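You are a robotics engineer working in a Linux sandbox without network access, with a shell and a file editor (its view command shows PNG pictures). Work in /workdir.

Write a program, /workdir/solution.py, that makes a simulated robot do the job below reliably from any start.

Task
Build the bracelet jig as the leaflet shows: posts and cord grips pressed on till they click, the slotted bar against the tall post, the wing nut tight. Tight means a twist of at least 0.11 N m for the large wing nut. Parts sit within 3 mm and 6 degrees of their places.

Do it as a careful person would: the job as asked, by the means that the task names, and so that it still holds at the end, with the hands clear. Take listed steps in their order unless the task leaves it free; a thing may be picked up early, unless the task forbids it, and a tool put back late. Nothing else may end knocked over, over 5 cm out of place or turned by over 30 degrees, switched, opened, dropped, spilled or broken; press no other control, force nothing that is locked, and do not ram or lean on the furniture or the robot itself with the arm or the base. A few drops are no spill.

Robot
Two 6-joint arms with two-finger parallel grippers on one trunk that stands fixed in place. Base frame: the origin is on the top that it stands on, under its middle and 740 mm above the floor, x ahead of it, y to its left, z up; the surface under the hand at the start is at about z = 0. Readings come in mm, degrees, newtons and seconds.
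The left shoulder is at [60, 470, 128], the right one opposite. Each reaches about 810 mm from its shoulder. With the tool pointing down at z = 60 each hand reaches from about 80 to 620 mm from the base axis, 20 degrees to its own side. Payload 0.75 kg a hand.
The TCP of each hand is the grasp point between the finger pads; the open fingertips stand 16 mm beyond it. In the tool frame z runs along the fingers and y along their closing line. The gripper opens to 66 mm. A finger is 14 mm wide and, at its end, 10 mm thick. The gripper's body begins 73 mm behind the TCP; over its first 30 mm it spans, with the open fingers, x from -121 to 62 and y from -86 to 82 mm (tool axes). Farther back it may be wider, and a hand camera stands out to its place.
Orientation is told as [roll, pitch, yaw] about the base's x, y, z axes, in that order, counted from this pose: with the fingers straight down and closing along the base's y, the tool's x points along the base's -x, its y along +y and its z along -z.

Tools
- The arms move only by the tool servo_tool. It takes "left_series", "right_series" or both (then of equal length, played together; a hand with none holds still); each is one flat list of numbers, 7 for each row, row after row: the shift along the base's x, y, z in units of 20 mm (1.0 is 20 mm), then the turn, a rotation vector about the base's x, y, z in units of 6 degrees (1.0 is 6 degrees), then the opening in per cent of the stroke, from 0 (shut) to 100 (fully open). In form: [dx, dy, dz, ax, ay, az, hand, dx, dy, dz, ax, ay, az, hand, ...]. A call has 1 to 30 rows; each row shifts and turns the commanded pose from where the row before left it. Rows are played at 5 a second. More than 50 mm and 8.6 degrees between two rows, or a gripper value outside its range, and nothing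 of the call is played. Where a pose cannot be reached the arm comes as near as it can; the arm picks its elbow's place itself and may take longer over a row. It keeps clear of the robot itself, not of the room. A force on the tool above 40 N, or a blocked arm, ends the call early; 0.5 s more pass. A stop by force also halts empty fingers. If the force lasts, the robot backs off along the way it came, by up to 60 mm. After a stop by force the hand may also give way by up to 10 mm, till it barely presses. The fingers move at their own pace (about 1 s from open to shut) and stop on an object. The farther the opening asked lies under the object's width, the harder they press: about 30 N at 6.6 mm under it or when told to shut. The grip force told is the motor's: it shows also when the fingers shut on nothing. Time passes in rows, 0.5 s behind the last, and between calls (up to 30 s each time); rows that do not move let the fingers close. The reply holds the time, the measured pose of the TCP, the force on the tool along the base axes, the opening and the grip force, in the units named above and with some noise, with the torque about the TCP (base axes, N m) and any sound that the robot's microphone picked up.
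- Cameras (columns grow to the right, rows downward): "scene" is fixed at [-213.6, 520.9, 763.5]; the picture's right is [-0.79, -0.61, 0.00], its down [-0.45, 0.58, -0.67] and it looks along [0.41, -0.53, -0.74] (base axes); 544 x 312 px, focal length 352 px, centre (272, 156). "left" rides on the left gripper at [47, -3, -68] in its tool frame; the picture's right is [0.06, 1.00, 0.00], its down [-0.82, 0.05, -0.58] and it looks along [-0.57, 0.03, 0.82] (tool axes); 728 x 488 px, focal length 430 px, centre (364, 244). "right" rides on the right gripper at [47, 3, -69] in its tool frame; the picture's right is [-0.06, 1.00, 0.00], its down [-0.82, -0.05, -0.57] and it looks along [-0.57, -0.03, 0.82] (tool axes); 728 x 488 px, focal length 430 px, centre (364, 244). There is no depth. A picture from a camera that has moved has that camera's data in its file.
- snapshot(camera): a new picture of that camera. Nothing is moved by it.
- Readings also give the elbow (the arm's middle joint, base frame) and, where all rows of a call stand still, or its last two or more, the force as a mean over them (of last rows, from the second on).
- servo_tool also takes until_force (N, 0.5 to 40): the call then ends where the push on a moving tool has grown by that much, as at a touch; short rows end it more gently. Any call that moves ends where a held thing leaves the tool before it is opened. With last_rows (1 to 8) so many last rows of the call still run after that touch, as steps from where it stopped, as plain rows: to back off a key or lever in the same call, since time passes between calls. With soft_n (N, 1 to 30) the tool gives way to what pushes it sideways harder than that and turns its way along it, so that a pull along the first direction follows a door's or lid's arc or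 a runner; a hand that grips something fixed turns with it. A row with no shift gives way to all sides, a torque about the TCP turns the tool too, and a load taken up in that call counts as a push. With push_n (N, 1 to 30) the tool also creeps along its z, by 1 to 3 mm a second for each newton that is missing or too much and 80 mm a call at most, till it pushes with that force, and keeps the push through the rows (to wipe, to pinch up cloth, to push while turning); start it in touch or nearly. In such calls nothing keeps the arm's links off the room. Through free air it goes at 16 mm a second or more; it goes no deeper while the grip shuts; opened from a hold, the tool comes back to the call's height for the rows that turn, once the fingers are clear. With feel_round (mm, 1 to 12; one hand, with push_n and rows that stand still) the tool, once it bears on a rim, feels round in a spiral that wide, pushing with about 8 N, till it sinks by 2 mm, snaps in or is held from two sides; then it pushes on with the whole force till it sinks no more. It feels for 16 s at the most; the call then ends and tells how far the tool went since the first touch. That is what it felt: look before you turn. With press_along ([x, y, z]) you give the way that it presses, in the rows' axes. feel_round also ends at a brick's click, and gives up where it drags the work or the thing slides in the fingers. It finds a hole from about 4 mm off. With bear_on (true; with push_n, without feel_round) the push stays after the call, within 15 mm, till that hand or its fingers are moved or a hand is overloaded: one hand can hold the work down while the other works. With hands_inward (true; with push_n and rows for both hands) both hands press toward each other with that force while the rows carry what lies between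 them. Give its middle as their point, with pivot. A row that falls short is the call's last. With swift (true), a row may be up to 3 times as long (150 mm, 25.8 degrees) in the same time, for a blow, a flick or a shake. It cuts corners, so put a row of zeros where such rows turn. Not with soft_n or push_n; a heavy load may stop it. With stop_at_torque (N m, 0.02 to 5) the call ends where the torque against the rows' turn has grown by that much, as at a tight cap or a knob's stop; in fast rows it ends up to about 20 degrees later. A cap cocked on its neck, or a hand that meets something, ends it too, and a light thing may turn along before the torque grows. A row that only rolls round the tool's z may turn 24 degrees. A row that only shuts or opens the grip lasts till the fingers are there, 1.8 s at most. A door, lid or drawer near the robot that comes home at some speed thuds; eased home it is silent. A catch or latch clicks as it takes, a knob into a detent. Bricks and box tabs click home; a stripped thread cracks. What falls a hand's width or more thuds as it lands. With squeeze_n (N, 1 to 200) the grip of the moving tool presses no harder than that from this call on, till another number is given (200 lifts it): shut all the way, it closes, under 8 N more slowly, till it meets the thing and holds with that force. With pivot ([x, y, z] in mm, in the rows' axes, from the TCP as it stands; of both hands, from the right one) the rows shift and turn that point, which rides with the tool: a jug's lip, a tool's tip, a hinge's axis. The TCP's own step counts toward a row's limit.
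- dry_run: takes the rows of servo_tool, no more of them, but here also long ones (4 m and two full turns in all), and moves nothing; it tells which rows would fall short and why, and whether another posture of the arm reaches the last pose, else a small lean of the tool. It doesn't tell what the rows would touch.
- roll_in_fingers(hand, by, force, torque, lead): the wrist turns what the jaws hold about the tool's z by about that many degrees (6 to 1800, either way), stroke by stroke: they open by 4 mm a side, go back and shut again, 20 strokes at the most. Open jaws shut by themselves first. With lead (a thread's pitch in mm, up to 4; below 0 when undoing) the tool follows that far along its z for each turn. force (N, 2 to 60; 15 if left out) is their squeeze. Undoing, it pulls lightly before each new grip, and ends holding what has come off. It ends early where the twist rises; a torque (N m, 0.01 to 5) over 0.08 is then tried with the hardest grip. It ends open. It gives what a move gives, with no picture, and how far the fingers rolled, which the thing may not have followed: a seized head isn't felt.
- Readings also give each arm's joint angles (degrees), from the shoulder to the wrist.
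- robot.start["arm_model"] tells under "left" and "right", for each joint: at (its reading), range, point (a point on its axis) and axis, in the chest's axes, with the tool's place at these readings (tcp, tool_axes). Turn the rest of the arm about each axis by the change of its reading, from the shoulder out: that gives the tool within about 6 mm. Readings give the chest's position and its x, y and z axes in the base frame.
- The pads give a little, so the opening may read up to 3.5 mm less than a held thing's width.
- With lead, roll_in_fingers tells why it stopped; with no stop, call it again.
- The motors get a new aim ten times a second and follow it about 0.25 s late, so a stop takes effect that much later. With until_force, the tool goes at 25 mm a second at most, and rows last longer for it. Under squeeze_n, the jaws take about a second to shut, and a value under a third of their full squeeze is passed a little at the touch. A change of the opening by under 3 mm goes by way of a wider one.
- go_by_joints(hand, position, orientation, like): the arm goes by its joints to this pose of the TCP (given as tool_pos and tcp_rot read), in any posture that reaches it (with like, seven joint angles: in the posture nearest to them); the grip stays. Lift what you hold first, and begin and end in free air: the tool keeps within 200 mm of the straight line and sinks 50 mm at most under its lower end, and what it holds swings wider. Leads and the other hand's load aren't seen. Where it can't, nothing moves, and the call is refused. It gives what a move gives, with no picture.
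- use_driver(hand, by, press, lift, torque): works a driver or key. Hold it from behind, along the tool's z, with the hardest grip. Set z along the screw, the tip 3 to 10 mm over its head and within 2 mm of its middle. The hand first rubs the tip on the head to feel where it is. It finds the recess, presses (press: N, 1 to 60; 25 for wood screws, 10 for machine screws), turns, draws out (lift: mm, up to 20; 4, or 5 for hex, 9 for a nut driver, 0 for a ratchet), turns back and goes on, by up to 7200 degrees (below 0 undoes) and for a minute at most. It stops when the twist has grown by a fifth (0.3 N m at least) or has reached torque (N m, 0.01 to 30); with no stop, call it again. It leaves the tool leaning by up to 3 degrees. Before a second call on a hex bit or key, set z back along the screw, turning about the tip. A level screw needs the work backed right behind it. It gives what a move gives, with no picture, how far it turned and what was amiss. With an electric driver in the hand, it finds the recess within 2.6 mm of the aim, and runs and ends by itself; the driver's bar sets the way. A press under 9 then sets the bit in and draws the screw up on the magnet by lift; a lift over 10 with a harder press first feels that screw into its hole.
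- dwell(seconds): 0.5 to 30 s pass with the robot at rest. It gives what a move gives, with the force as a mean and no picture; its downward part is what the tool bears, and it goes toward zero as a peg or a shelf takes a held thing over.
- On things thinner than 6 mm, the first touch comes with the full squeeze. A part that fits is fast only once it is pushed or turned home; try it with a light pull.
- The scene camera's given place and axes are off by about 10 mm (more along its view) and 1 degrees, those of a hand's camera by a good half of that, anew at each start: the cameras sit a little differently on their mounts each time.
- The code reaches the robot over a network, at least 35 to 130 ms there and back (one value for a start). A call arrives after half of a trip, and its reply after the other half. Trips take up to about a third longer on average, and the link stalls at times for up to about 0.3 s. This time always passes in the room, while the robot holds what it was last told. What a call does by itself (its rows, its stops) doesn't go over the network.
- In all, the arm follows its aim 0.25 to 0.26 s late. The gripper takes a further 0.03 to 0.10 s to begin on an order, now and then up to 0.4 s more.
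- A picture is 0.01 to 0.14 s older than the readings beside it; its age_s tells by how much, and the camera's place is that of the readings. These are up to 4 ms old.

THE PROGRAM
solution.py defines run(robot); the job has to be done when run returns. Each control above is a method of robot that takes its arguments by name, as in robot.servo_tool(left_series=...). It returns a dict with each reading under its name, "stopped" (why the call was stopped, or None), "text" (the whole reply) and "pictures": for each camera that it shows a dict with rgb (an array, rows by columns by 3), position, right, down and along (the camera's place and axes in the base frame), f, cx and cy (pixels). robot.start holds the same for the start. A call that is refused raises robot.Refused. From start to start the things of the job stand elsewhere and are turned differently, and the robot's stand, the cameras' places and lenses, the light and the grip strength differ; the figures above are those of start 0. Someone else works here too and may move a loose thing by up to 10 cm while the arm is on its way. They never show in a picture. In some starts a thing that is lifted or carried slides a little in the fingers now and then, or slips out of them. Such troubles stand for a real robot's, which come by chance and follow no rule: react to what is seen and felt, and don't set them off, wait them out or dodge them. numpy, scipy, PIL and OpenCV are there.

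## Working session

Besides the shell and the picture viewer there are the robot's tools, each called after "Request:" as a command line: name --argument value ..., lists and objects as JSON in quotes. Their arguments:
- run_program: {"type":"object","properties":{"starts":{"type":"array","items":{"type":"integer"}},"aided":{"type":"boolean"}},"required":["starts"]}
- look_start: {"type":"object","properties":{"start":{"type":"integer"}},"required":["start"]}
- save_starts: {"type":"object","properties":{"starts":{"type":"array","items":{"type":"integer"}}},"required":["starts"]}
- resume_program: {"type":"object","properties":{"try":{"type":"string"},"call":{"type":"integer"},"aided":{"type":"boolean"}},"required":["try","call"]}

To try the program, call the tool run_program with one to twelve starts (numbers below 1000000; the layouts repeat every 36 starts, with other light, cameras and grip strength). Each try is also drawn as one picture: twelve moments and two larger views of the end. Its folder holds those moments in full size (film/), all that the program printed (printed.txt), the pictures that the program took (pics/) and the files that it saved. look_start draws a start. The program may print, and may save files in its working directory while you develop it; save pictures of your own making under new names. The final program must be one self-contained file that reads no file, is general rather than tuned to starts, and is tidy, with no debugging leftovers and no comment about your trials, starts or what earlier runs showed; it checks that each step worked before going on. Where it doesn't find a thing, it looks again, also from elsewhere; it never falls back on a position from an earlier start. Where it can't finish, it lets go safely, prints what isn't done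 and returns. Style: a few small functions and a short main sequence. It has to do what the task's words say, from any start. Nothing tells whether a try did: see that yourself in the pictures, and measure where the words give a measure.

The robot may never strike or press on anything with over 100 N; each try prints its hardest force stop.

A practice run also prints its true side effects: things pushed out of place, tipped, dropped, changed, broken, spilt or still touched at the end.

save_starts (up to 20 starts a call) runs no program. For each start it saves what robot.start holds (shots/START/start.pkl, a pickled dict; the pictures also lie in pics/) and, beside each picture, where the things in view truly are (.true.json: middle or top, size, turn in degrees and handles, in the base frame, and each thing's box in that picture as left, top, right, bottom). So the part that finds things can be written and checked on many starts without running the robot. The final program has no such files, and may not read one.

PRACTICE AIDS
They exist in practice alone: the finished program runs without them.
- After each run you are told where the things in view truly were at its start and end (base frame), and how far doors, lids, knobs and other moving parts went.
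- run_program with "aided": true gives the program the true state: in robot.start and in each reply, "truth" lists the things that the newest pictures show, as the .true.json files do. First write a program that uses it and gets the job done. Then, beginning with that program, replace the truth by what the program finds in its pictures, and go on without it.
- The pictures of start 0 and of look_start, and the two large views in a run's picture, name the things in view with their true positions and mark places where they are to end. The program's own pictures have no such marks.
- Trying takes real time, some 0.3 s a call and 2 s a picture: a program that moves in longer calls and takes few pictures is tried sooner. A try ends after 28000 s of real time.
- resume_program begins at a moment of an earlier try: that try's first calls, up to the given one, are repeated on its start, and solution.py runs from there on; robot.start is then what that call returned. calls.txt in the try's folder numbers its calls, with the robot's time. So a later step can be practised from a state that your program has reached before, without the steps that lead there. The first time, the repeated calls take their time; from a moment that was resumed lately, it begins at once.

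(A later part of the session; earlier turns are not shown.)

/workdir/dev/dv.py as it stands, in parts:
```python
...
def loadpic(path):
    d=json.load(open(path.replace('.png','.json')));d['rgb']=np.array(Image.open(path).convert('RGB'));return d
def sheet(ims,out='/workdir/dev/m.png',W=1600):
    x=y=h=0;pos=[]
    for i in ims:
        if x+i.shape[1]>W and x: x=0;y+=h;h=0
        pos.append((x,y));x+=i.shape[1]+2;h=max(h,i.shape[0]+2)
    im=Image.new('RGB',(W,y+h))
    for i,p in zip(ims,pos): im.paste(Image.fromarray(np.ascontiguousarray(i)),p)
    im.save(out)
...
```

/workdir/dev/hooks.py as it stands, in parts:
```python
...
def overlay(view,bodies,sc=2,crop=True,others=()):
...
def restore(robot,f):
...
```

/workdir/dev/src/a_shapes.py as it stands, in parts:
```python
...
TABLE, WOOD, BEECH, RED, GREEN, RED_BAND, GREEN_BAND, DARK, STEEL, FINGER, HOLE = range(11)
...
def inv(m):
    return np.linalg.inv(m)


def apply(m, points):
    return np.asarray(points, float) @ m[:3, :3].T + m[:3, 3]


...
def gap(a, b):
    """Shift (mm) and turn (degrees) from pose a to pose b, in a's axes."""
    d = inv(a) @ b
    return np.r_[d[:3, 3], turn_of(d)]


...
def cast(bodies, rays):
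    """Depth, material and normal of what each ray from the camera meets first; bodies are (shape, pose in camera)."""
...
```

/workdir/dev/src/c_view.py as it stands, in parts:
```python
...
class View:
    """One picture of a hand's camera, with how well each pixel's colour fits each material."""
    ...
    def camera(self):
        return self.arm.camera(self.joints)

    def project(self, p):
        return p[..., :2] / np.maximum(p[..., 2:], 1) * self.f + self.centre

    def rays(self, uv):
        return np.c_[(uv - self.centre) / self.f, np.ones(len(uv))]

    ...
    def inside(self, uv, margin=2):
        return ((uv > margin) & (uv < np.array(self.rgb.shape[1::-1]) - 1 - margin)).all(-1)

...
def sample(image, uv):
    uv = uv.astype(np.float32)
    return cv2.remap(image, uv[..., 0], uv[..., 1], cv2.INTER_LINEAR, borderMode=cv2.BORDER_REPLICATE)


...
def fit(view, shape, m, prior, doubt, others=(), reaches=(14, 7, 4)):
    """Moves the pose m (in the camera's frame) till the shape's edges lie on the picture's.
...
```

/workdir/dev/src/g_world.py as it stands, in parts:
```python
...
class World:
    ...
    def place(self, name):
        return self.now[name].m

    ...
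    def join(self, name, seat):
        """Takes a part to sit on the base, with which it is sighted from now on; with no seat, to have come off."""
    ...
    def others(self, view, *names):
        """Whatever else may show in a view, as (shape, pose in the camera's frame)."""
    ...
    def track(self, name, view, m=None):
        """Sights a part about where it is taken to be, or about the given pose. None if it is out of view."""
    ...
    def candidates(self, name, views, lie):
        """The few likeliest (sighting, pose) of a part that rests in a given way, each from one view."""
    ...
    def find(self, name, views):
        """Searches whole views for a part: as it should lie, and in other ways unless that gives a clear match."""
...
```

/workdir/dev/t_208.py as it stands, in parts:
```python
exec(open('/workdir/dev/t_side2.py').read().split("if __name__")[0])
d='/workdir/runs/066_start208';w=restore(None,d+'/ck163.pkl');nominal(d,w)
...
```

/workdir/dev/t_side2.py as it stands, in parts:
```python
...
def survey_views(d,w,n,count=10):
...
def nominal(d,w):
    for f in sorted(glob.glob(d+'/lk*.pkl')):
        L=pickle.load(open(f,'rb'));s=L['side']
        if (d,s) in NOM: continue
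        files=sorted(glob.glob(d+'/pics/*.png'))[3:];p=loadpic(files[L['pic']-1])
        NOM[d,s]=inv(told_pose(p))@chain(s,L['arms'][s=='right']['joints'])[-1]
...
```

```bash
cd /workdir/dev; cat src/b_parts.py; sed -n 60,169p src/a_shapes.py
```

```text
def dowels(x, y, z):
    return [(BEECH, rod(x, side * y, (4.1, z - 1), (4.1, z + 10), (2.6, z + 12))) for side in (-1, 1)]


def pin(x, top):
    return STEEL, rod(x, 0, (2.85, 29), (2.85, top - 1), (2.05, top))


def post(height, band, pitch):
    block = np.vstack([box((-9, 9), (-21, 21), (0, height - 2.1)), box((-7.7, 7.7), (-19.7, 19.7), [height])])
    holes = [(STEEL, rod(0, side * pitch, (4.2, -0.1), (4.2, 1))) for side in (-1, 1)]
    return Shape((WOOD, block), (band, box((-9.15, 9.15), (-21.15, 21.15), (height - 29.1, height - 19.1))), *holes)


def cord_grip(colour):
    profile = (0.7, 14.4), (24.5, 14.4), (24.5, 17.5), (14.5, 23.3), (10.5, 24.3), (4, 24.3)
    hump = np.array([(x, y, z) for x in (-12.2, 12.2) for y, z in profile])
    return Shape((colour, box((-12.2, 12.2), (-24.5, 24.5), (0, 14.4))), (colour, hump), (colour, hump * [1, -1, 1]))


def wing_nut():
    profile = (4, 1.5), (7.4, 1.5), (16.4, 10.7), (16.2, 13.8), (14, 16), (11.5, 16.3), (4, 8.8)
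    wing = np.array([(x, y, z) for y in (-1.3, 1.3) for x, z in profile])
    return Shape((STEEL, rod(0, 0, (6.8, 0), (5.3, 9.5))), (STEEL, wing), (STEEL, wing * [-1, 1, 1]),
                 (STEEL, rod(0, 0, (3.25, 9), (3.25, 9.55))), step=1.0)


@functools.cache
def fingers(opening):
    finger = np.vstack([box((-1.2, 8.8), (0, 1.4), [16]), box((-28.4, 22), (7.5, 34), [-56])]) + [0, opening / 2, 0]
    return Shape((FINGER, finger), (FINGER, finger * [1, -1, 1]), step=3.0)


SHAPES = {
    "base": Shape((WOOD, box((-104, 104), (-20.9, 20.9), (19.2, 29.8))),
                  *[(WOOD, box((end * 86, end * 104), (-20.9, 20.9), (0, 19.2))) for end in (-1, 1)],
                  *dowels(-95, 12.45, 29.8), pin(4, 40), pin(42, 53.7)),
    "tall post": post(58, RED_BAND, 12.45),
    "bar": Shape(*[(WOOD, box((-95, 95), (side * 3.45, side * 20.9), (0.5, 10.8))) for side in (-1, 1)],
                 *[(WOOD, box(end, (-3.45, 3.45), (0.5, 10.8))) for end in ((-95, -79.6), (36.7, 95))],
                 *dowels(86, 9, 10.8)),
    "washer": Shape((DARK, rod(0, 0, (11, 0), (11, 3))), (HOLE, rod(0, 0, (3.4, 2), (3.4, 3.05)))),
    "wing nut": wing_nut(),
    "short post": post(47, GREEN_BAND, 9),
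    "red grip": cord_grip(RED),
    "green grip": cord_grip(GREEN),
    "rest": Shape((BEECH, box((-50, 50), (-22, 22), (0, 7)))),
    "leaflet": Shape((WOOD, np.vstack([box((-210, 210), (-96, 96), [0]), box((-210, 210), (38, 44), [265])])), step=10),
    "robot": Shape((DARK, rod(0, 0, (44, 0), (44, 40))), (DARK, rod(0, 0, (34, 40), (34, 110))),
                   (DARK, np.vstack([rod(0, 0, (26, 110)), rod(-150, 0, (30, 570))])),
                   *[(DARK, rod(60, y, (r, 0), (r, top))) for y in (-470, 470) for r, top in ((108, 18), (76, 150))],
                   step=20),
}
for each in ("base", "bar", "rest", "leaflet", "robot"):
    SHAPES[each].hulls = list(SHAPES[each].planes)
SHAPES["leaflet"].hulls = [SHAPES["leaflet"].planes[0] - [0, 0, 0, 8]]
SHAPES["rest"].hulls += [planes_of(box((end * 21, end * 33), (-20, 20), (0, 15.7))) for end in (-1, 1)]


def resting(name, turn, spin=0):
    """The pose in which a part, spun about its own axis and then turned, rests with its middle over the origin."""
    m = pose(turn=turn) @ flat(0, 0, 0, spin)
    points = apply(m, SHAPES[name].point)
    return pose(-np.r_[points.mean(0)[:2], points[:, 2].min()]) @ m


def tipped(name, turn):
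    """The pose of a part that is tipped up over one of its lower edges."""
    m, points = pose(turn=turn), SHAPES[name].point
    heights = apply(m, points)[:, 2]
    edge = points[heights < heights.min() + 0.1].mean(0)
    return pose(edge * [1, 1, 0]) @ m @ pose(-edge)


LIES = {name: [np.eye(4)] + [resting(name, turn) for turn in ((0, 90, 0), (90, 0, 0), (180, 0, 0))]
        for name in ("tall post", "short post", "red grip", "green grip")}
LIES |= {"base": [np.eye(4)] + [resting("base", (roll, 0, 0)) for roll in (90, -90, 131, -131, 180)],
         "bar": [np.eye(4), resting("bar", (0, 183.8, 0))],
         "rest": [np.eye(4)], "washer": [flat(0, 0, height) for height in (15.7, 0, 7)],
         "wing nut": [np.eye(4)] + [resting("wing nut", (101, 0, 0), spin) for spin in (-11, 11)]}
    return flat(*m[:3, 3], yaw) @ pose(-m[:3, 3]) @ m


def lifted(m, height):
    return pose((0, 0, height)) @ m


def outward(m, way):
    """The pose moved away from the robot's middle."""
    return pose(way * unit(m[:3, 3] * [1, 1, 0])) @ m


def drawn_back(tool, way):
    return tool @ pose((0, 0, -way))


def nudge(m, x):
    return m @ pose(x[:3], x[3:])


def gap(a, b):
    """Shift (mm) and turn (degrees) from pose a to pose b, in a's axes."""
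    d = inv(a) @ b
    return np.r_[d[:3, 3], turn_of(d)]


def line(start, goal, pace=25, turn=6):
    step = gap(start, goal)
    count = int(max(np.linalg.norm(step[:3]) / pace, np.linalg.norm(step[3:]) / turn)) + 1
    return [nudge(start, step * (k + 1) / count) for k in range(count)]


def through(knots, *limits):
    """Poses along straight lines from one knot to the next."""
    return [m for pair in zip(knots, knots[1:]) for m in line(*pair, *limits)]


def carried(m):
    """Maps a small nudge in the frame m to the same motion told in m's parent frame."""
    r = m[:3, :3]
    return np.block([[r, np.radians(np.cross(m[:3, 3], r.T).T)], [0 * r, r]])


def spread(*sigmas):
    return np.diag(np.square(np.array(sigmas, float)))


def unit(v):
    return v / (np.linalg.norm(v, axis=-1, keepdims=True) + 1e-12)


# Models of the parts

def box(xs, ys, zs):
    return np.array(list(itertools.product(xs, ys, zs)), float)


def rod(x, y, *rings):
    """A round solid about an upright axis, from (radius, height) rings."""
    a = np.radians(np.arange(0, 360, 18))
    return np.vstack([np.c_[x + r * np.cos(a), y + r * np.sin(a), z + 0 * a] for r, z in rings])


def planes_of(points):
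    return np.unique(ConvexHull(points).equations.round(5), axis=0)


class Shape:
    """A union of convex solids, each (material, corner points), with points sampled along its edges."""

    def __init__(self, *solids, step=2.0, hulls=None):
        self.solids = solids
        corners = np.vstack([points for _, points in solids])
        self.hulls = hulls or [planes_of(box(*np.c_[corners.min(0), corners.max(0)]))]
        self.planes, rows = [], []
        for material, points in solids:
            hull = ConvexHull(points)
            self.planes.append(planes_of(points))
            for i, k in np.argwhere(hull.neighbors > np.arange(len(hull.neighbors))[:, None]):
                n1, n2 = hull.equations[[i, hull.neighbors[i, k]], :3]
                a, b = points[np.delete(hull.simplices[i], k)]
                if n1 @ n2 < 0.9995:
                    count = max(1, round(np.linalg.norm(b - a) / step))
                    rows += [[*(a + (b - a) * (j + 0.5) / count), *(b - a) / count, *n1, *n2, material]
                             for j in range(count)]
        rows = np.array(rows)
        p, n1, n2 = rows[:, :3], rows[:, 6:9], rows[:, 9:12]
        side1, side2, both = (self.holds(p + 0.05 * n) for n in (n1 - n2, n2 - n1, n1 + n2))
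        rows = rows[~(side1 & side2) & (both | ~(side1 | side2))]
        self.point, self.along, self.n1, self.n2 = np.split(rows[:, :12], 4, axis=1)
        self.material = rows[:, 12].astype(int)

    def holds(self, points):
        return np.any([(points @ q[:, :3].T + q[:, 3]).max(1) < 0 for q in self.planes], axis=0)


def cast(bodies, rays):
    """Depth, material and normal of what each ray from the camera meets first; bodies are (shape, pose in camera)."""
    depth, material, normal = np.full(len(rays), np.inf), np.full(len(rays), TABLE), np.zeros((len(rays), 3))
    for shape, m in bodies:
        origin, local = inv(m)[:3, 3], rays @ m[:3, :3]
        for (kind, _), q in zip(shape.solids, shape.planes):
            slope = local @ q[:, :3].T + 1e-12
            t = -(q[:, :3] @ origin + q[:, 3]) / slope
            entry = np.where(slope < 0, t, -np.inf)
            near = entry.max(1)
            hit = (near < np.where(slope > 0, t, np.inf).min(1)) & (near > 0) & (near < depth)
            depth[hit], material[hit] = near[hit], kind
            normal[hit] = q[entry[hit].argmax(1), :3] @ m[:3, :3].T
    return depth, material, normal
```

```bash
cd /workdir/dev; cat > t_sc.py <<'EOF'
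# split scores of looks: t_sc.py RUN:call,call
import sys
exec(open('/workdir/dev/dv.py').read())
trace=lambda *a:None
def parts(view,shape,m,others):
    uv = np.clip(view.project(apply(m, shape.point)), -100, 2 * view.centre + 100)
    grid = np.stack(np.meshgrid(*np.linspace(uv.min(0), uv.max(0), 30).T), -1).reshape(-1, 2)
    depth, material, _ = cast([(shape, m)], view.rays(grid))
    grid, depth, material = (a[np.isfinite(depth)] for a in (grid, depth, material))
    shown = view.inside(grid) & (cast(others, view.rays(grid))[0] > depth)
    shown &= (material == DARK) | (sample(view.black.astype(np.float32), grid[None])[0] < 0.5)
    u, v = grid[shown].round().astype(int).T
    match = view.fits[v, u, material[shown]]
    return {int(k):(round(float(match[material[shown]==k].mean()),2),int((material[shown]==k).sum())) for k in set(material[shown])}
if __name__=='__main__':
 ims=[]
 for arg in sys.argv[1:]:
  r,ns=arg.split(':');d=sorted(glob.glob(f'/workdir/runs/{r}*'))[-1];files=sorted(glob.glob(d+'/pics/*.png'))[3:]
  for n in map(int,ns.split(',')):
    L=pickle.load(open(f'{d}/lk{n:03d}.pkl','rb'));w=restore(None,f'{d}/lk{n:03d}.pkl');a=w.arms[L['side']=='right'];p=loadpic(files[L['pic']-1])
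    v=View(a,a.joints,p);name=L['name'];s=w.track(name,v);o=w.others(v,name)
    print(r,n,name,round(s.score,2),'support',round(fit(v,w.shapes[name],s.m,s.m,1e-6*np.eye(6),o,(4,))[1],2),parts(v,w.shapes[name],s.m,o),a.table_colour)
    f=v.fits.astype(np.float32);ims.append(np.dstack([f[...,WOOD],f[...,DARK],f[...,TABLE]]).__mul__(255).astype(np.uint8))
 sheet(ims,W=1460)
EOF
python3 t_sc.py 084_start1024:154,200,292 084_start1011:338,350,365
```

```text
084_start1024 154 base 0.58 support 0.75 {8: (1.0, 7), 1: (0.46, 401), 2: (1.0, 9)} [217. 236. 243.]
084_start1024 200 base 0.5 support 0.73 {8: (1.0, 9), 1: (0.41, 404), 2: (1.0, 9)} [217. 236. 243.]
084_start1024 292 base 0.67 support 0.79 {8: (1.0, 8), 1: (0.51, 422), 2: (1.0, 9)} [217. 236. 243.]
084_start1011 338 base 0.8 support 0.81 {8: (1.0, 17), 1: (0.98, 254), 2: (1.0, 7), 7: (0.9, 10)} [158. 169. 171.]
084_start1011 350 base 0.83 support 0.83 {8: (1.0, 18), 1: (0.99, 268), 2: (1.0, 9), 7: (0.92, 12)} [158. 169. 171.]
084_start1011 365 base 0.52 support 0.75 {8: (1.0, 15), 1: (0.97, 253), 2: (1.0, 9), 7: (0.41, 13)} [158. 169. 171.]
```

View /workdir/dev/m.png

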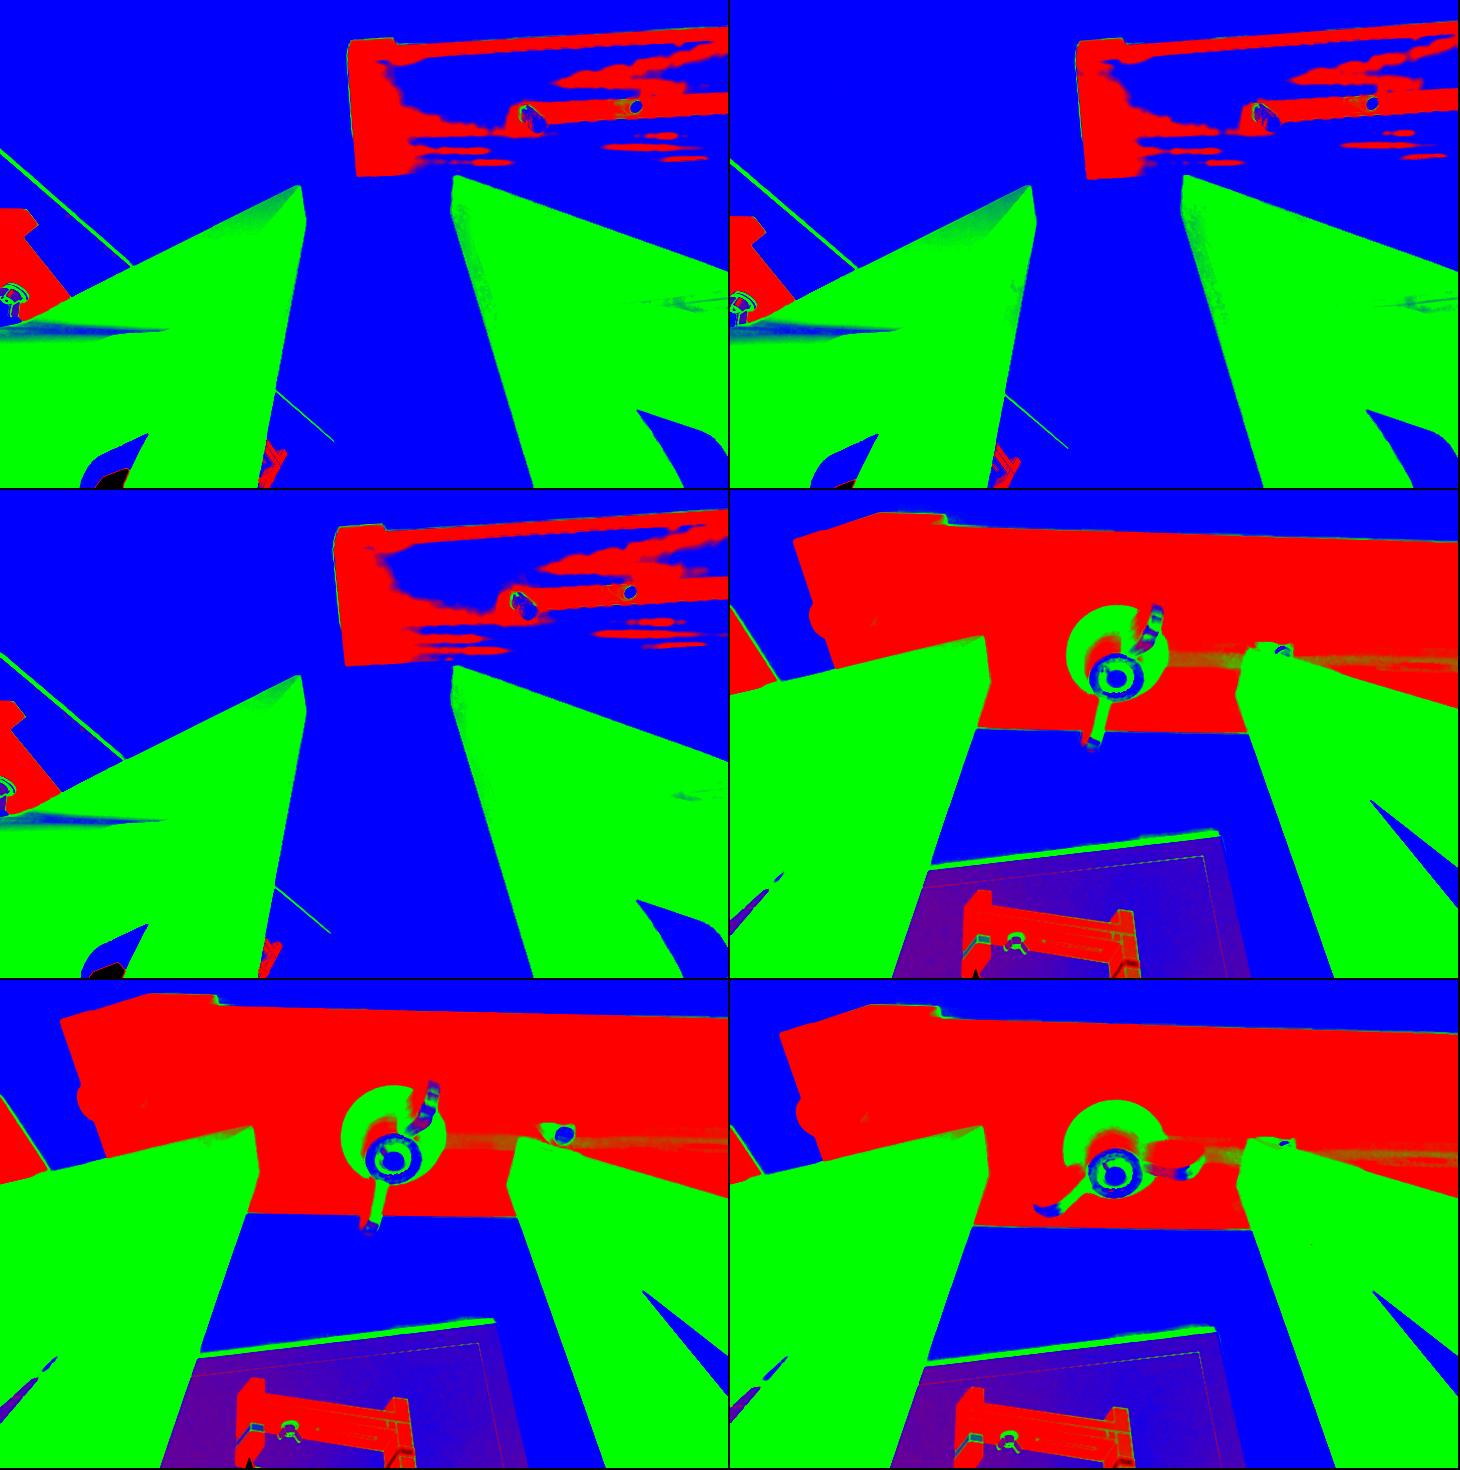

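```bash
cd /workdir/dev; cat > t_sv.py <<'EOF'
# t_sv.py RUN ck lastcall name
exec(open('/workdir/dev/t_side2.py').read().split("if __name__")[0])
exec(open('/workdir/dev/t_sc.py').read().split("trace=lambda *a:None")[1].split("if __name__")[0])
r,ck,n,name=sys.argv[1:5];d='/workdir/runs/'+r
w=restore(None,f'{d}/ck{int(ck):03d}.pkl');nominal(d,w);V=survey_views(d,w,int(n))
for x in sys.argv[5:]: w.join(x,None)
ims=[]
for v in V:
    s=w.track(name,v);o=w.others(v,name)
    if s:
        print(v.arm.side,round(s.score,2),round(s.shown,2),'support',round(fit(v,w.shapes[name],s.m,s.m,1e-6*np.eye(6),o,(4,))[1],2),parts(v,w.shapes[name],s.m,o),gap(inv(v.camera())@w.place(name),s.m).round(1))
        ims.append(cv2.resize(overlay(v,[(w.shapes[name],s.m)],3),(720,480)))
sheet(ims,W=1460)
trace=lambda *a:print(*[np.round(x,2) if isinstance(x,(np.ndarray,float)) else x for x in a])
w.find(name,V);print(name in w.now and w.place(name))
EOF
grep -n "def overlay" -A16 hooks.py; python3 t_sv.py 084_start1011 365 393 base "wing nut"
```

```text
25:def overlay(view,bodies,sc=2,crop=True,others=()):
26-    im=cv2.resize(view.rgb.astype('uint8'),None,fx=sc,fy=sc,interpolation=cv2.INTER_CUBIC);allp=[np.zeros((0,2))]
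27-    for k,(s,m) in enumerate(bodies):
28-        i,uv,step,sides=visible_edges(view,s,m,[b for j,b in enumerate(bodies) if j!=k]+list(others))
29-        for a,d in zip(uv,step):
30-            p,q=((a-d*.25+.5)*sc-.5)*16,((a+d*.25+.5)*sc-.5)*16
31-            cv2.line(im,tuple(p.astype(int).tolist()),tuple(q.astype(int).tolist()),[(255,0,255),(0,80,255),(0,255,255),(255,255,0)][k%4],1,cv2.LINE_AA,4)
32-        allp.append(uv)
33-    if crop and len(np.vstack(allp)):
34-        allp=np.vstack(allp)*sc;lo=np.maximum(allp.min(0)-25,0).astype(int);hi=(allp.max(0)+25).astype(int);im=im[lo[1]:hi[1],lo[0]:hi[0]]
35-    return im
36-def shot(world,view,name,seen):
37-    if not SPY[0]: return
38-    a=view.arm;B=[(world.shapes[name],seen.m if seen else inv(view.camera())@world.place(name))] if name in world.now else []
39-    if a.held and a.held!=name: B.append((world.shapes[a.held],a.hand_eye@a.grip))
40-    cv2.imwrite(f'o{SPY[0].n:03d}.jpg',overlay(view,B,1,False,[(view.fingers,a.hand_eye)])[...,::-1],[cv2.IMWRITE_JPEG_QUALITY,92])
41-    if SPY[0].truth: trace('   truth',' '.join(f"{t['name'][:12]}:{t['centre']}y{t['yaw']}t{t['tilt']}z{t['foot_top_z']}".replace('.0','').replace(' ','') for t in SPY[0].truth if any(k and (k.split()[-1] if 'post' not in k else k.split()[0]) in t['name'] for k in (name,a.held)) ))
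left 0.64 0.68 support 0.74 {1: (0.97, 249), 2: (1.0, 9), 7: (0.51, 21), 8: (1.0, 6), 10: (0.86, 1)} [-0.1 -0.5  0.5  0.   0.   0.1]
left 0.93 0.98 support 0.93 {1: (0.99, 279), 2: (1.0, 4), 5: (1.0, 7), 7: (0.85, 9), 8: (1.0, 4)} [ 0.1 -0.5  0.3  0.3  0.1 -0.1]
left 0.9 0.98 support 0.9 {1: (0.96, 302), 2: (1.0, 4), 5: (1.0, 8), 7: (0.38, 10), 8: (1.0, 2)} [ 0.5 -0.2  0.7  0.  -0.1 -0. ]
left 0.93 0.26 support 0.93 {1: (0.99, 99), 5: (1.0, 9)} [1.1 1.3 0.5 0.2 0.  0.1]
right 0.86 0.31 support 0.87 {8: (1.0, 2), 1: (0.99, 89), 2: (1.0, 5), 7: (0.65, 8)} [ 1.7 -0.1 -0.2  0.3  0.1  0.1]
right 0.86 0.45 support 0.85 {8: (1.0, 1), 1: (0.97, 116), 2: (1.0, 8), 7: (0.43, 8)} [-0.4  0.5  1.   0.3  0.4  0.2]
  try base 0 0.34 [241.8    9.15] [0.5 0.5]
  try base 1 0.32 [250.18  41.12] [0.64 0.75]
  try base 6 0.29 [257.64  48.72] [0.79 0.31]
  try base 0 0.29 [213.81  -7.06] [0.2  0.28]
  try base 8 0.28 [245.17  16.44] [0.53 0.59]
  try base 8 0.23 [224.86 -55.83] [0.4 0.9]
  try base 0 0.25 [351.87 112.35] [0.08 0.3 ]
  try base 1 0.23 [217.49 -10.84] [0.41 0.46]
  try base 0 0.23 [260.11  69.56] [0.14 0.45]
  try base 3 0.22 [236.14  66.66] [0.61 0.93]
  try base 8 0.22 [ -83.55 -177.63] [0.1  0.32]
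  try base 1 0.19 [237.35  71.53] [0.37 0.95]
  try base 1 0.23 [271.    37.59] [0.41 0.85]
  try base 0 0.21 [255.84 -32.12] [0.38 0.57]
  try base 3 0.2 [248.99 -40.48] [0.31 0.76]
  try base 0 0.2 [305.31 -15.86] [0.07 0.35]
  try base 3 0.2 [272.22  59.43] [0.52 0.94]
  try base 8 0.2 [271.92  35.19] [0.34 0.47]
  try base 3 0.25 [233.72  17.11] [0.6  0.87]
  try base 1 0.23 [253.62 102.88] [0.23 0.99]
  try base 0 0.23 [352.31  99.38] [0.13 0.53]
  try base 8 0.22 [228.91  33.1 ] [0.47 0.57]
  try base 0 0.21 [284.6   99.16] [0.11 0.5 ]
  try base 1 0.2 [230.11  34.04] [0.63 0.75]
  try base 0 0.24 [364.38  70.65] [0.21 0.2 ]
  try base 0 0.23 [418.38  75.9 ] [0.   0.15]
  try base 6 0.23 [296.55  49.17] [0.39 0.34]
  try base 3 0.19 [267.8   63.58] [0.38 0.96]
  try base 5 0.19 [-45.23 389.74] [0.46 0.31]
  try base 1 0.19 [255.8   17.24] [0.26 0.8 ]
  try base 0 0.36 [397.43 101.84] [0.   0.02]
  try base 6 0.33 [262.38  60.84] [0.89 0.36]
  try base 0 0.32 [344.91  88.51] [0.1  0.37]
  try base 8 0.32 [261.4   73.54] [0.73 0.48]
  try base 1 0.3 [246.15  21.74] [0.71 0.72]
  try base 6 0.24 [240.09  -0.05] [0.57 0.68]
  rating base [245.4   23.35  60.45] 178.6 [0.67 0.53 0.55]
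  rating base [257.96  65.82  52.5 ] 175.32 [0.65 0.65 0.7  0.57]
False
```

View /workdir/dev/m.png

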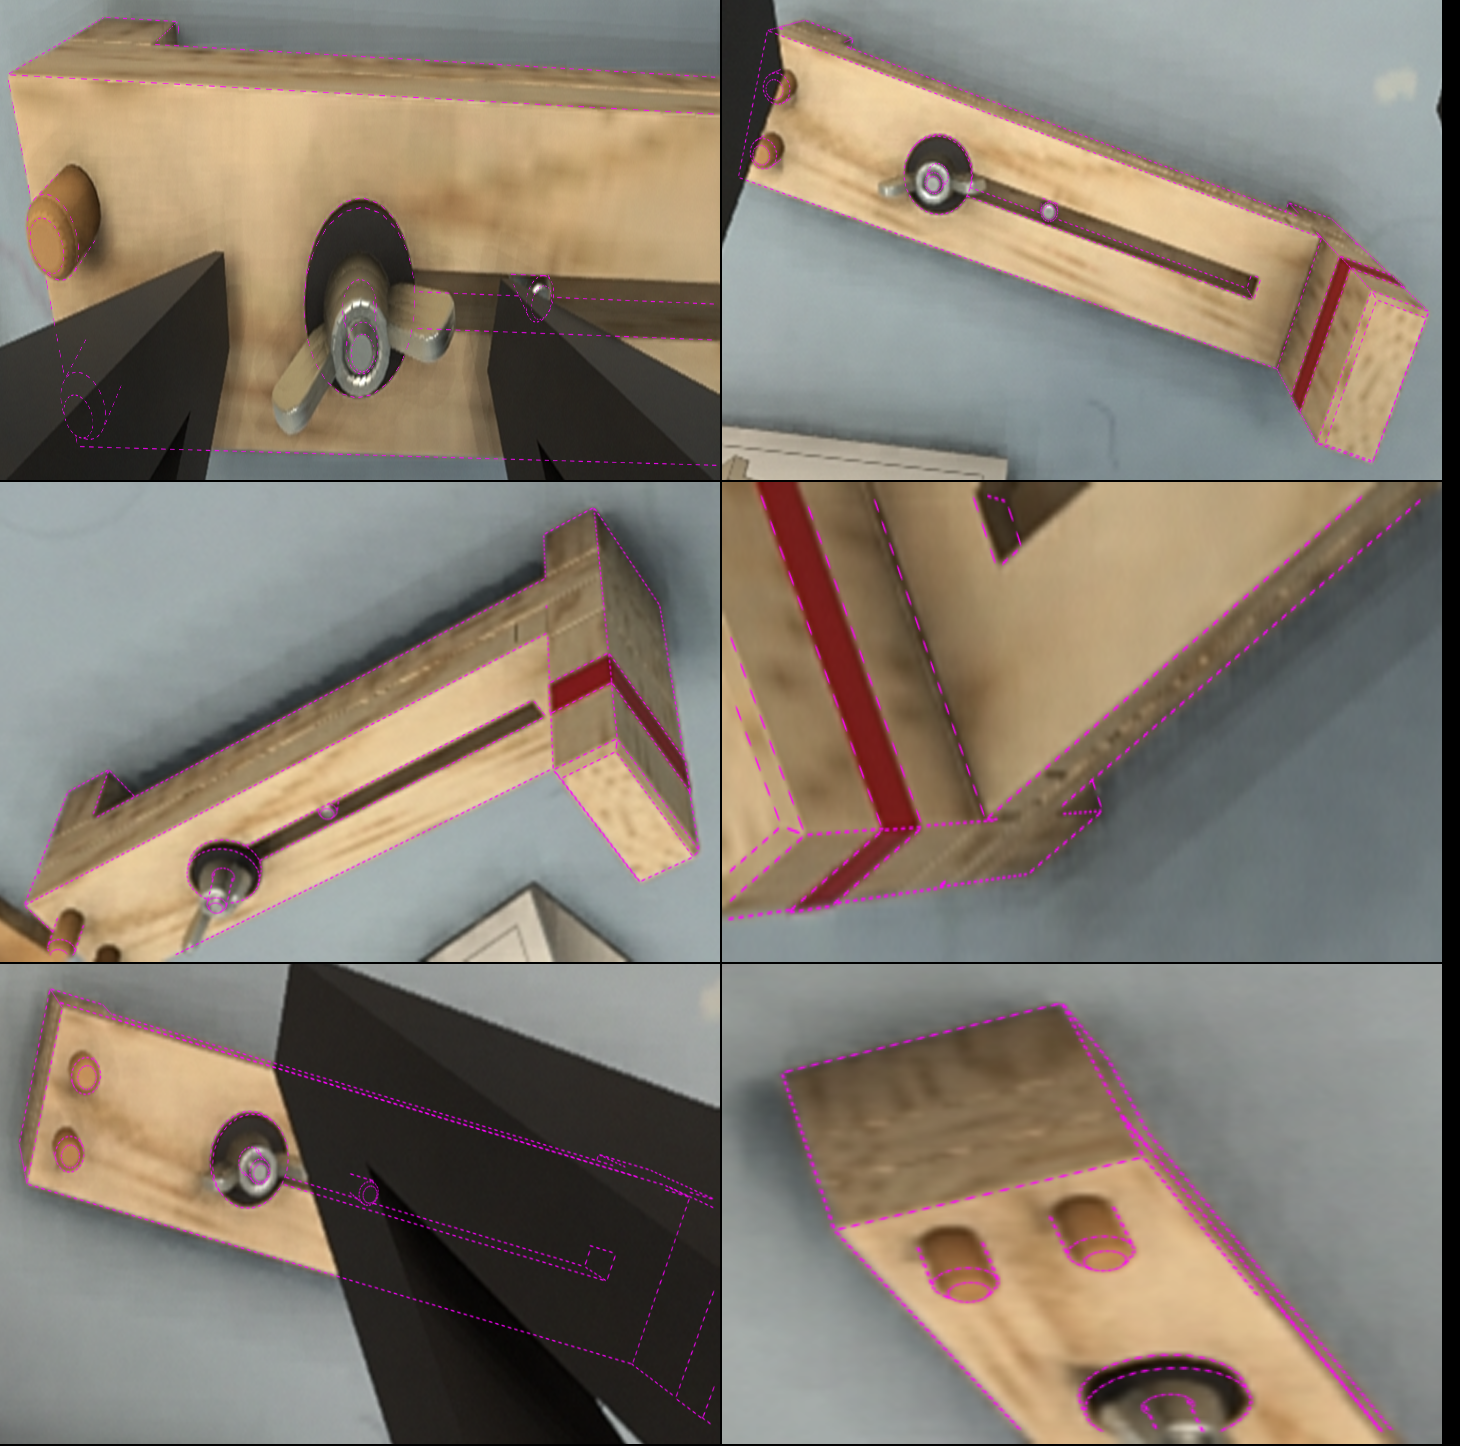

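```bash
cd /workdir/dev; sed -n 1,24p hooks.py; sed -n 42,90p hooks.py; nproc; cat > mk_sv.py <<'EOF'
import glob,re,os,pickle
out=[]
for d in sorted(glob.glob('/workdir/runs/0[5-8]*')):
    if not os.path.exists(d+'/trace.txt'): continue
    T=open(d+'/trace.txt').read().split('\n')
    snaps=[int(l.split()[0]) for l in open(d+'/calls.txt') if 'snapshot' in l]
    ck=None
    for i,l in enumerate(T):
        m=re.match(r'\[(\d+)\]\s+(.*)',l)
        if not m: continue
        n=int(m[1])
        if m[2].startswith('CHECKPOINT'): ck=n
        if re.match(r'travel right \[ ?145\.\s+-35\.',m[2]) and ck and os.path.exists(f'{d}/ck{ck:03d}.pkl'):
            s=[x for x in snaps if x>n][:1]
            if s and s[0]-ck<45: out.append((d,ck,s[0]))
pickle.dump(out,open('sv.pkl','wb'));print(len(out))
for o in out: print(o[0][14:],o[1:],end='; ')
EOF
python3 mk_sv.py
```

```text
import pickle,os,time,json
class Spy:
    def __init__(s,r):
        s.r=r;s.start=r.start;s.Refused=r.Refused;s.log=[];s.out=open('trace.txt','w');s.truth=r.start.get('truth');s.n=0
    def __getattr__(s,name):
        def call(**k):
            rep=getattr(s.r,name)(**k);s.n+=1
            s.log.append((name,k,{**rep,'pictures':{c:{a:b for a,b in p.items() if a!='rgb'} for c,p in rep.get('pictures',{}).items()}}))
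            if name=='snapshot': s.truth=rep.get('truth')
            else:
                ex=[x for x in rep['text'].split('\n') if not x.startswith(('left_','right_','chest','time','left joints','right joints','stops so','truth'))]
                sd='left' if 'left_series' in k or k.get('hand')=='left' else 'right'
                if name!='dry_run':
                    ser=np.reshape(k.get(sd+'_series',[0]*7),(-1,7))
                    s.out.write(f"   #{s.n} {name[:5]} {sd[0]} n{len(ser)} d{(ser[:,:3].sum(0)*20).round(1)} {({a:b for a,b in k.items() if 'series' not in a}) or ''} -> {rep[sd+'_tool_pos']} {rep[sd+'_tcp_rot']} F{rep[sd+'_contact_force']} Tz{rep[sd+'_torque'][2]} w{rep[sd+'_grip_width']} {' | '.join(ex)}\n");s.out.flush()
            return rep
        return call
    def save(s): pickle.dump(s.log,open('calls.pkl','wb'))
SPY=[None]
def trace(*a):
    t=' '.join(str(np.round(x,2)) if isinstance(x,(np.ndarray,float,np.floating)) else str(x) for x in a)
    if SPY[0]: SPY[0].out.write(f'[{SPY[0].n}] '+t+'\n');SPY[0].out.flush()
    else: print(t)
np.set_printoptions(precision=2,suppress=True,linewidth=200)
def _st(o): return {k:v for k,v in o.__dict__.items() if k not in('robot','reply')}
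def keep(world,arm,name):
    if SPY[0]: checkpoint(world,dict(side=arm.side,name=name,pic=sum(c[0]=='snapshot' for c in SPY[0].log),truth=SPY[0].truth))
def checkpoint(world,look=None):
    if not SPY[0]: return
    d=dict(arms=[_st(a) for a in world.arms],
      stays=[{**s.__dict__,'sightings':[[world.arms.index(x[0]),*x[1:]] for x in s.sightings]} for s in world.stays],now={k:world.stays.index(v) for k,v in world.now.items()},
      rest={k:v for k,v in world.__dict__.items() if k not in('shapes','arms','stays','now','last')},n=SPY[0].n,time=max(a.reply['time'] for a in world.arms))
    if look: return pickle.dump({**d,**look},open(f'lk{SPY[0].n:03d}.pkl','wb'))
    pickle.dump(d,open(f'ck{SPY[0].n:03d}.pkl','wb'));trace('CHECKPOINT',*[np.r_[a.offsets,gap(np.eye(4),a.skew)].round(1) for a in world.arms])
def restore(robot,f):
    d=pickle.load(open(f,'rb'));arms=[]
    for s in d['arms']:
        a=Arm.__new__(Arm);a.slack=np.zeros(6);a.push=0;a.moves=5;a.held_width=0;a.home=flat(260,470*SIDES[s['side']],240)@DOWN;a.__dict__.update(s);a.robot=robot;a.reply=robot and robot.start;arms.append(a)
    w=World.__new__(World);w.__dict__.update(d['rest']);w.arms=arms;w.shapes=dict(SHAPES);w.stays=[]
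    w.join('base',np.eye(4));w.__dict__.setdefault('clicked',set());w.__dict__.setdefault('lost',set());w.__dict__.setdefault('handled',{k[0] for k in w.tried})
    for s in d['stays']:
        t=Stay.__new__(Stay);t.__dict__.update(s);t.sightings=[[arms[x[0]],*x[1:]] for x in s['sightings']];w.stays.append(t)
    w.now={k:w.stays[i] for k,i in d['now'].items()}
    if robot and robot is SPY[0]: robot.n=d['n']
    return w
2Traceback (most recent call last):
  File "/workdir/dev/mk_sv.py", line 6, in <module>
    snaps=[int(l.split()[0]) for l in open(d+'/calls.txt') if 'snapshot' in l]
                                      ~~~~^^^^^^^^^^^^^^^^
FileNotFoundError: [Errno 2] No such file or directory: '/workdir/runs/061_start93/calls.txt'
```

```bash
cd /workdir/dev; sed -i "s#if not os.path.exists(d+'/trace.txt'): continue#if not (os.path.exists(d+'/trace.txt') and os.path.exists(d+'/calls.txt') and os.path.exists(d+'/pics')): continue#" mk_sv.py; python3 mk_sv.py; df -h /workdir | tail -1
```

```text
181
051_start13 (87, 117); 051_start9 (404, 435); 052_start18 (35, 66); 053_start130 (408, 439); 053_start137 (40, 72); 053_start137 (186, 218); 053_start137 (221, 254); 053_start137 (265, 298); 055_start173 (151, 183); 055_start173 (186, 218); 055_start173 (230, 262); 055_start26 (34, 65); 055_start27 (98, 138); 055_start27 (178, 218); 055_start27 (258, 299); 055_start30 (420, 451); 055_start31 (123, 163); 055_start31 (229, 261); 055_start31 (590, 621); 056_start173 (149, 181); 057_start173 (63, 97); 058_start33 (198, 239); 058_start33 (243, 275); 058_start33 (283, 315); 058_start34 (210, 254); 059_start33 (32, 63); 059_start35 (142, 173); 059_start35 (197, 228); 059_start35 (243, 275); 059_start36 (532, 563); 059_start36 (571, 601); 059_start36 (610, 641); 061_start73 (55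, 84); 061_start73 (111, 140); 061_start73 (167, 196); 061_start76 (145, 177); 061_start76 (557, 588); 061_start76 (594, 625); 061_start76 (631, 662); 061_start83 (404, 435); 061_start94 (97, 128); 063_start145 (42, 73); 063_start145 (170, 200); 063_start145 (266, 298); 063_start145 (371, 402); 063_start145 (444, 486); 063_start154 (41, 73); 063_start154 (151, 181); 063_start154 (258, 289); 063_start154 (362, 393); 063_start154 (696, 726); 063_start154 (823, 853); 063_start154 (920, 951); 063_start155 (58, 89); 063_start155 (160, 191); 063_start155 (269, 300); 063_start155 (366, 409); 063_start155 (446, 477); 063_start156 (71, 101); 063_start156 (247, 278); 063_start156 (335, 374); 063_start156 (420, 452); 063_start156 (526, 557); 063_start156 (858, 888); 063_start156 (1061, 1100); 063_start156 (1207, 1247); 063_start157 (68, 99); 063_start157 (174, 204); 063_start157 (255, 293); 063_start157 (371, 403); 063_start157 (492, 524); 063_start157 (792, 823); 063_start157 (896, 926); 063_start157 (1031, 1062); 063_start168 (39, 70); 064_start183 (75, 112); 064_start183 (112, 154); 064_start187 (426, 461); 064_start189 (356, 391); 065_start190 (108, 140); 065_start192 (90, 120); 065_start192 (172, 211); 065_start192 (224, 254); 066_start200 (146, 178); 066_start207 (90, 120); 066_start207 (163, 193); 066_start208 (31, 63); 066_start208 (77, 109); 066_start211 (96, 140); 067_start208 (99, 143); 067_start213 (91, 121); 067_start214 (91, 123); 068_start216 (33, 63); 068_start216 (78, 108); 068_start216 (173, 203); 068_start216 (253, 283); 068_start216 (330, 362); 068_start216 (422, 454); 068_start216 (529, 560); 068_start216 (605, 635); 068_start218 (41, 74); 068_start218 (128, 158); 068_start218 (204, 236); 068_start220 (47, 79); 068_start220 (125, 156); 068_start220 (222, 252);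 068_start220 (300, 330); 068_start220 (379, 409); 068_start222 (44, 76); 068_start222 (112, 142); 068_start222 (188, 219); 068_start222 (268, 298); 068_start222 (358, 390); 068_start222 (470, 500); 068_start224 (43, 73); 068_start224 (134, 164); 068_start224 (208, 238); 068_start224 (302, 334); 068_start224 (379, 409); 068_start226 (55, 85); 068_start226 (100, 130); 068_start226 (176, 206); 068_start226 (253, 284); 068_start226 (325, 357); 068_start226 (370, 402); 068_start228 (43, 73); 068_start228 (113, 143); 068_start228 (177, 207); 068_start228 (252, 282); 068_start228 (352, 384); 068_start228 (424, 456); 069_start220 (42, 74); 069_start220 (149, 180); 069_start222 (43, 75); 069_start222 (144, 174); 069_start228 (46, 77); 069_start228 (125, 153); 069_start228 (190, 220); 069_start228 (258, 288); 069_start230 (46, 77); 069_start230 (137, 167); 070_start222 (43, 75); 070_start222 (156, 185); 070_start222 (265, 296); 070_start222 (308, 339); 070_start222 (351, 382); 070_start222 (394, 425); 070_start230 (42, 72); 070_start230 (83, 113); 070_start230 (124, 154); 070_start230 (164, 194); 070_start230 (204, 234); 070_start232 (39, 71); 070_start232 (87, 119); 070_start232 (125, 157); 070_start232 (165, 196); 070_start232 (203, 235); 070_start232 (243, 274); 070_start232 (356, 385); 076_start217 (67, 99); 076_start219 (124, 154); 076_start221 (85, 115); 076_start223 (58, 89); 076_start225 (106, 136); 077_start217 (66, 98); 077_start223 (65, 98); 077_start227 (70, 101); 077_start229 (118, 148); 077_start231 (126, 157); 078_start338 (361, 393); 078_start342 (34, 65); 078_start342 (82, 113); 078_start342 (155, 194); 084_start1011 (365, 395); 084_start1019 (67, 99); 084_start1019 (199, 229); 084_start1019 (266, 296); 084_start1024 (154, 186); 084_start1024 (200, 232); 084_start1024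 (246, 278); 084_start1056 (135, 167); /dev/vda        252G   11G   71G  14% /
```

```bash
cd /workdir/dev; cat > t_jig.py <<'EOF'
# t_jig.py part : find the part-built jig from scratch in recorded surveys
exec(open('/workdir/dev/t_side2.py').read().split("if __name__")[0])
cases=pickle.load(open('/workdir/dev/sv.pkl','rb'));part=int(sys.argv[1]);quick=len(sys.argv)>2
good=pickle.load(open('/workdir/dev/sv_good.pkl','rb')) if os.path.exists('/workdir/dev/sv_good.pkl') else None
def load(d,ck,n):
    w=restore(None,f'{d}/ck{ck:03d}.pkl');nominal(d,w)
    for name in [x for x in w.seats if x not in w.done+['base','bar']]: w.join(name,None)
    return w,survey_views(d,w,n)
if good is None:
    good=[]
    for d,ck,n in cases[::-1]:
        try:
            w=restore(None,f'{d}/ck{ck:03d}.pkl')
            if len(w.seats)<2 or 'base' not in w.now or sum(g[0]==d for g in good)>=3 or any(g[0]==d and g[3]==len(w.seats) for g in good): continue
            w,V=load(d,ck,n);s=sorted([x.score for v in V if (x:=w.track('base',v)) and x.shown>.5])
            if len(s)>=2 and s[-2]>.83: good.append((d,ck,n,len(w.seats)));print(d,ck,len(w.seats),np.round(s,2),flush=True)
        except Exception as e: print(d,repr(e)[:80])
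        if len(good)>=44: break
    pickle.dump(good,open('/workdir/dev/sv_good.pkl','wb'));sys.exit()
for d,ck,n,k in good[part::2]:
    w,V=load(d,ck,n);m=w.now.pop('base').m;t=time.time()
    if quick:
        c=w.candidates('base',V,np.eye(4));print(d[14:],ck,k,round(time.time()-t),*[f"{'OK' if np.abs(gap(m,x)).max()<8 else 'no'}{s.score:.2f}" for s,x in c],flush=True)
    else:
        w.find('base',V);print(d[14:],ck,k,round(time.time()-t),round(w.rated,2),'base' in w.now and np.abs(gap(m,w.place('base'))).max().round(1),flush=True)
EOF
rm -f sv_good.pkl; time python3 t_jig.py 0 | tail -50
```

```text
/workdir/runs/084_start1056 135 4 [0.91 0.94 0.94 0.95]
/workdir/runs/084_start1024 246 3 [0.46 0.78 0.92 0.95 0.96]
/workdir/runs/084_start1019 266 2 [0.94 0.95]
/workdir/runs/084_start1011 365 4 [0.9  0.93]
/workdir/runs/078_start338 361 5 [0.83 0.84 0.84 0.85 0.9 ]
/workdir/runs/076_start225 106 2 [0.94 0.94 0.94 0.95]
/workdir/runs/076_start223 KeyError(('/workdir/runs/076_start223', 'left'))
/workdir/runs/076_start221 85 2 [0.92 0.95]
/workdir/runs/076_start219 124 2 [0.88 0.93 0.95]
/workdir/runs/076_start217 KeyError(('/workdir/runs/076_start217', 'left'))
/workdir/runs/070_start232 356 2 [0.94 0.95 0.96 0.96 0.97]
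/workdir/runs/070_start222 394 3 [0.74 0.88 0.88 0.96]
/workdir/runs/070_start222 156 2 [0.95 0.96 0.96 0.97]
/workdir/runs/069_start230 137 2 [0.87 0.89 0.93 0.94 0.95]
/workdir/runs/069_start228 258 2 [0.79 0.91 0.92 0.95 0.96]
/workdir/runs/069_start222 144 2 [0.82 0.95 0.96 0.97]
/workdir/runs/069_start220 149 2 [0.73 0.92 0.94 0.94 0.94]
/workdir/runs/068_start228 424 2 [0.94 0.96 0.96 0.97]
/workdir/runs/068_start226 370 2 [0.9  0.94 0.94 0.96 0.97]
/workdir/runs/068_start224 379 2 [0.86 0.94 0.95 0.95 0.97 0.98]
/workdir/runs/068_start222 470 2 [0.84 0.86 0.94 0.96 0.97]
/workdir/runs/068_start220 379 2 [0.95 0.97]
/workdir/runs/068_start218 204 2 [0.92 0.93 0.93 0.95 0.95]
/workdir/runs/068_start216 605 2 [0.94 0.94 0.97]
/workdir/runs/067_start214 91 2 [0.78 0.94 0.95 0.96]
/workdir/runs/067_start213 91 2 [0.92 0.94 0.94 0.94 0.97]
/workdir/runs/067_start208 99 2 [0.91 0.95 0.95 0.95 0.96]
/workdir/runs/066_start211 96 2 [0.92 0.93 0.94 0.96]
/workdir/runs/066_start207 163 2 [0.93 0.94 0.95 0.97 0.97]
/workdir/runs/066_start200 146 4 [0.86 0.89 0.92 0.93 0.93]
/workdir/runs/065_start192 224 2 [0.93 0.93 0.95 0.96]
/workdir/runs/065_start190 108 3 [0.88 0.88 0.89 0.92 0.92]
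/workdir/runs/064_start189 356 5 [0.88 0.92 0.93 0.93 0.95]
/workdir/runs/064_start187 426 7 [0.85 0.92 0.92 0.93]
/workdir/runs/063_start156 1207 5 [0.78 0.79 0.8  0.86 0.92 0.94]
/workdir/runs/063_start155 446 4 [0.73 0.88 0.9  0.92 0.94]
/workdir/runs/063_start155 366 3 [0.8  0.9  0.91 0.92 0.94]
/workdir/runs/063_start155 160 2 [0.93 0.94 0.95 0.96]
/workdir/runs/063_start145 371 4 [0.91 0.92 0.94 0.94 0.94]
/workdir/runs/063_start145 266 3 [0.93 0.93 0.95 0.96]
/workdir/runs/063_start145 170 2 [0.94 0.95 0.95 0.95 0.97]
/workdir/runs/061_start94 97 3 [0.93 0.93 0.94 0.95 0.95]
/workdir/runs/061_start83 404 7 [0.89 0.9 ]
/workdir/runs/061_start76 631 7 [0.85 0.87 0.88 0.88 0.89]
/workdir/runs/061_start76 145 4 [0.18 0.2  0.85 0.88 0.94]
/workdir/runs/059_start36 610 6 [0.88 0.91 0.94]
real	3m16.601s
user	2m45.286s
sys	0m12.605s
```

```bash
cd /workdir/dev; python3 - <<'EOF'
import pickle
g=pickle.load(open('sv_good.pkl','rb'));pickle.dump(g,open('sv_good_all.pkl','wb'))
two=[x for x in g if x[3]==2][::3];g=[x for x in g if x[3]>2]+two;pickle.dump(g,open('sv_good.pkl','wb'));print(len(g))
EOF
time (python3 t_jig.py 0 q > j0.txt & python3 t_jig.py 1 q > j1.txt; wait); cat j0.txt j1.txt
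```

```text
28
084_start1056 135 4 2 OK0.95 OK0.74
084_start1011 365 4 2
070_start222 394 3 2 no0.79 no0.81 no0.78
065_start190 108 3 2 OK0.88 OK0.88 OK0.92
064_start187 426 7 2 OK0.92 OK0.93 OK0.72
063_start155 446 4 2 OK0.90
063_start145 371 4 2 OK0.79 no0.68
061_start94 97 3 2 OK0.95 OK0.93 OK0.96
061_start76 631 7 3 OK0.89 OK0.87 OK0.88
059_start36 610 6 2 OK0.91 OK0.88
076_start219 124 2 1 no0.94 no0.95 no0.96
069_start220 149 2 1 OK0.95 no0.88 no0.78
068_start218 204 2 1 OK0.95 OK0.92 OK0.90
066_start207 163 2 1 OK0.97 OK0.97 OK0.88
084_start1024 246 3 2 no0.86 no0.83 no0.78
078_start338 361 5 2 OK0.90 OK0.84 OK0.75
066_start200 146 4 2 OK0.93 OK0.92
064_start189 356 5 2 OK0.93 OK0.89 no0.70
063_start156 1207 5 2
063_start155 366 3 2 no0.86 no0.83 no0.81
063_start145 266 3 2 OK0.94 OK0.93 no0.77
061_start83 404 7 2 OK0.89 OK0.93 OK0.92
061_start76 145 4 2 no0.94 no0.86 no0.86
084_start1019 266 2 1 OK0.94 OK0.95
069_start230 137 2 1 OK0.94 OK0.95 OK0.88
068_start224 379 2 1 OK0.94 OK0.97 no0.90
067_start213 91 2 1 OK0.94 OK0.96 OK0.94
063_start145 170 2 1 OK0.95 OK0.93 no0.83
real	0m42.948s
user	1m16.770s
sys	0m4.141s
```

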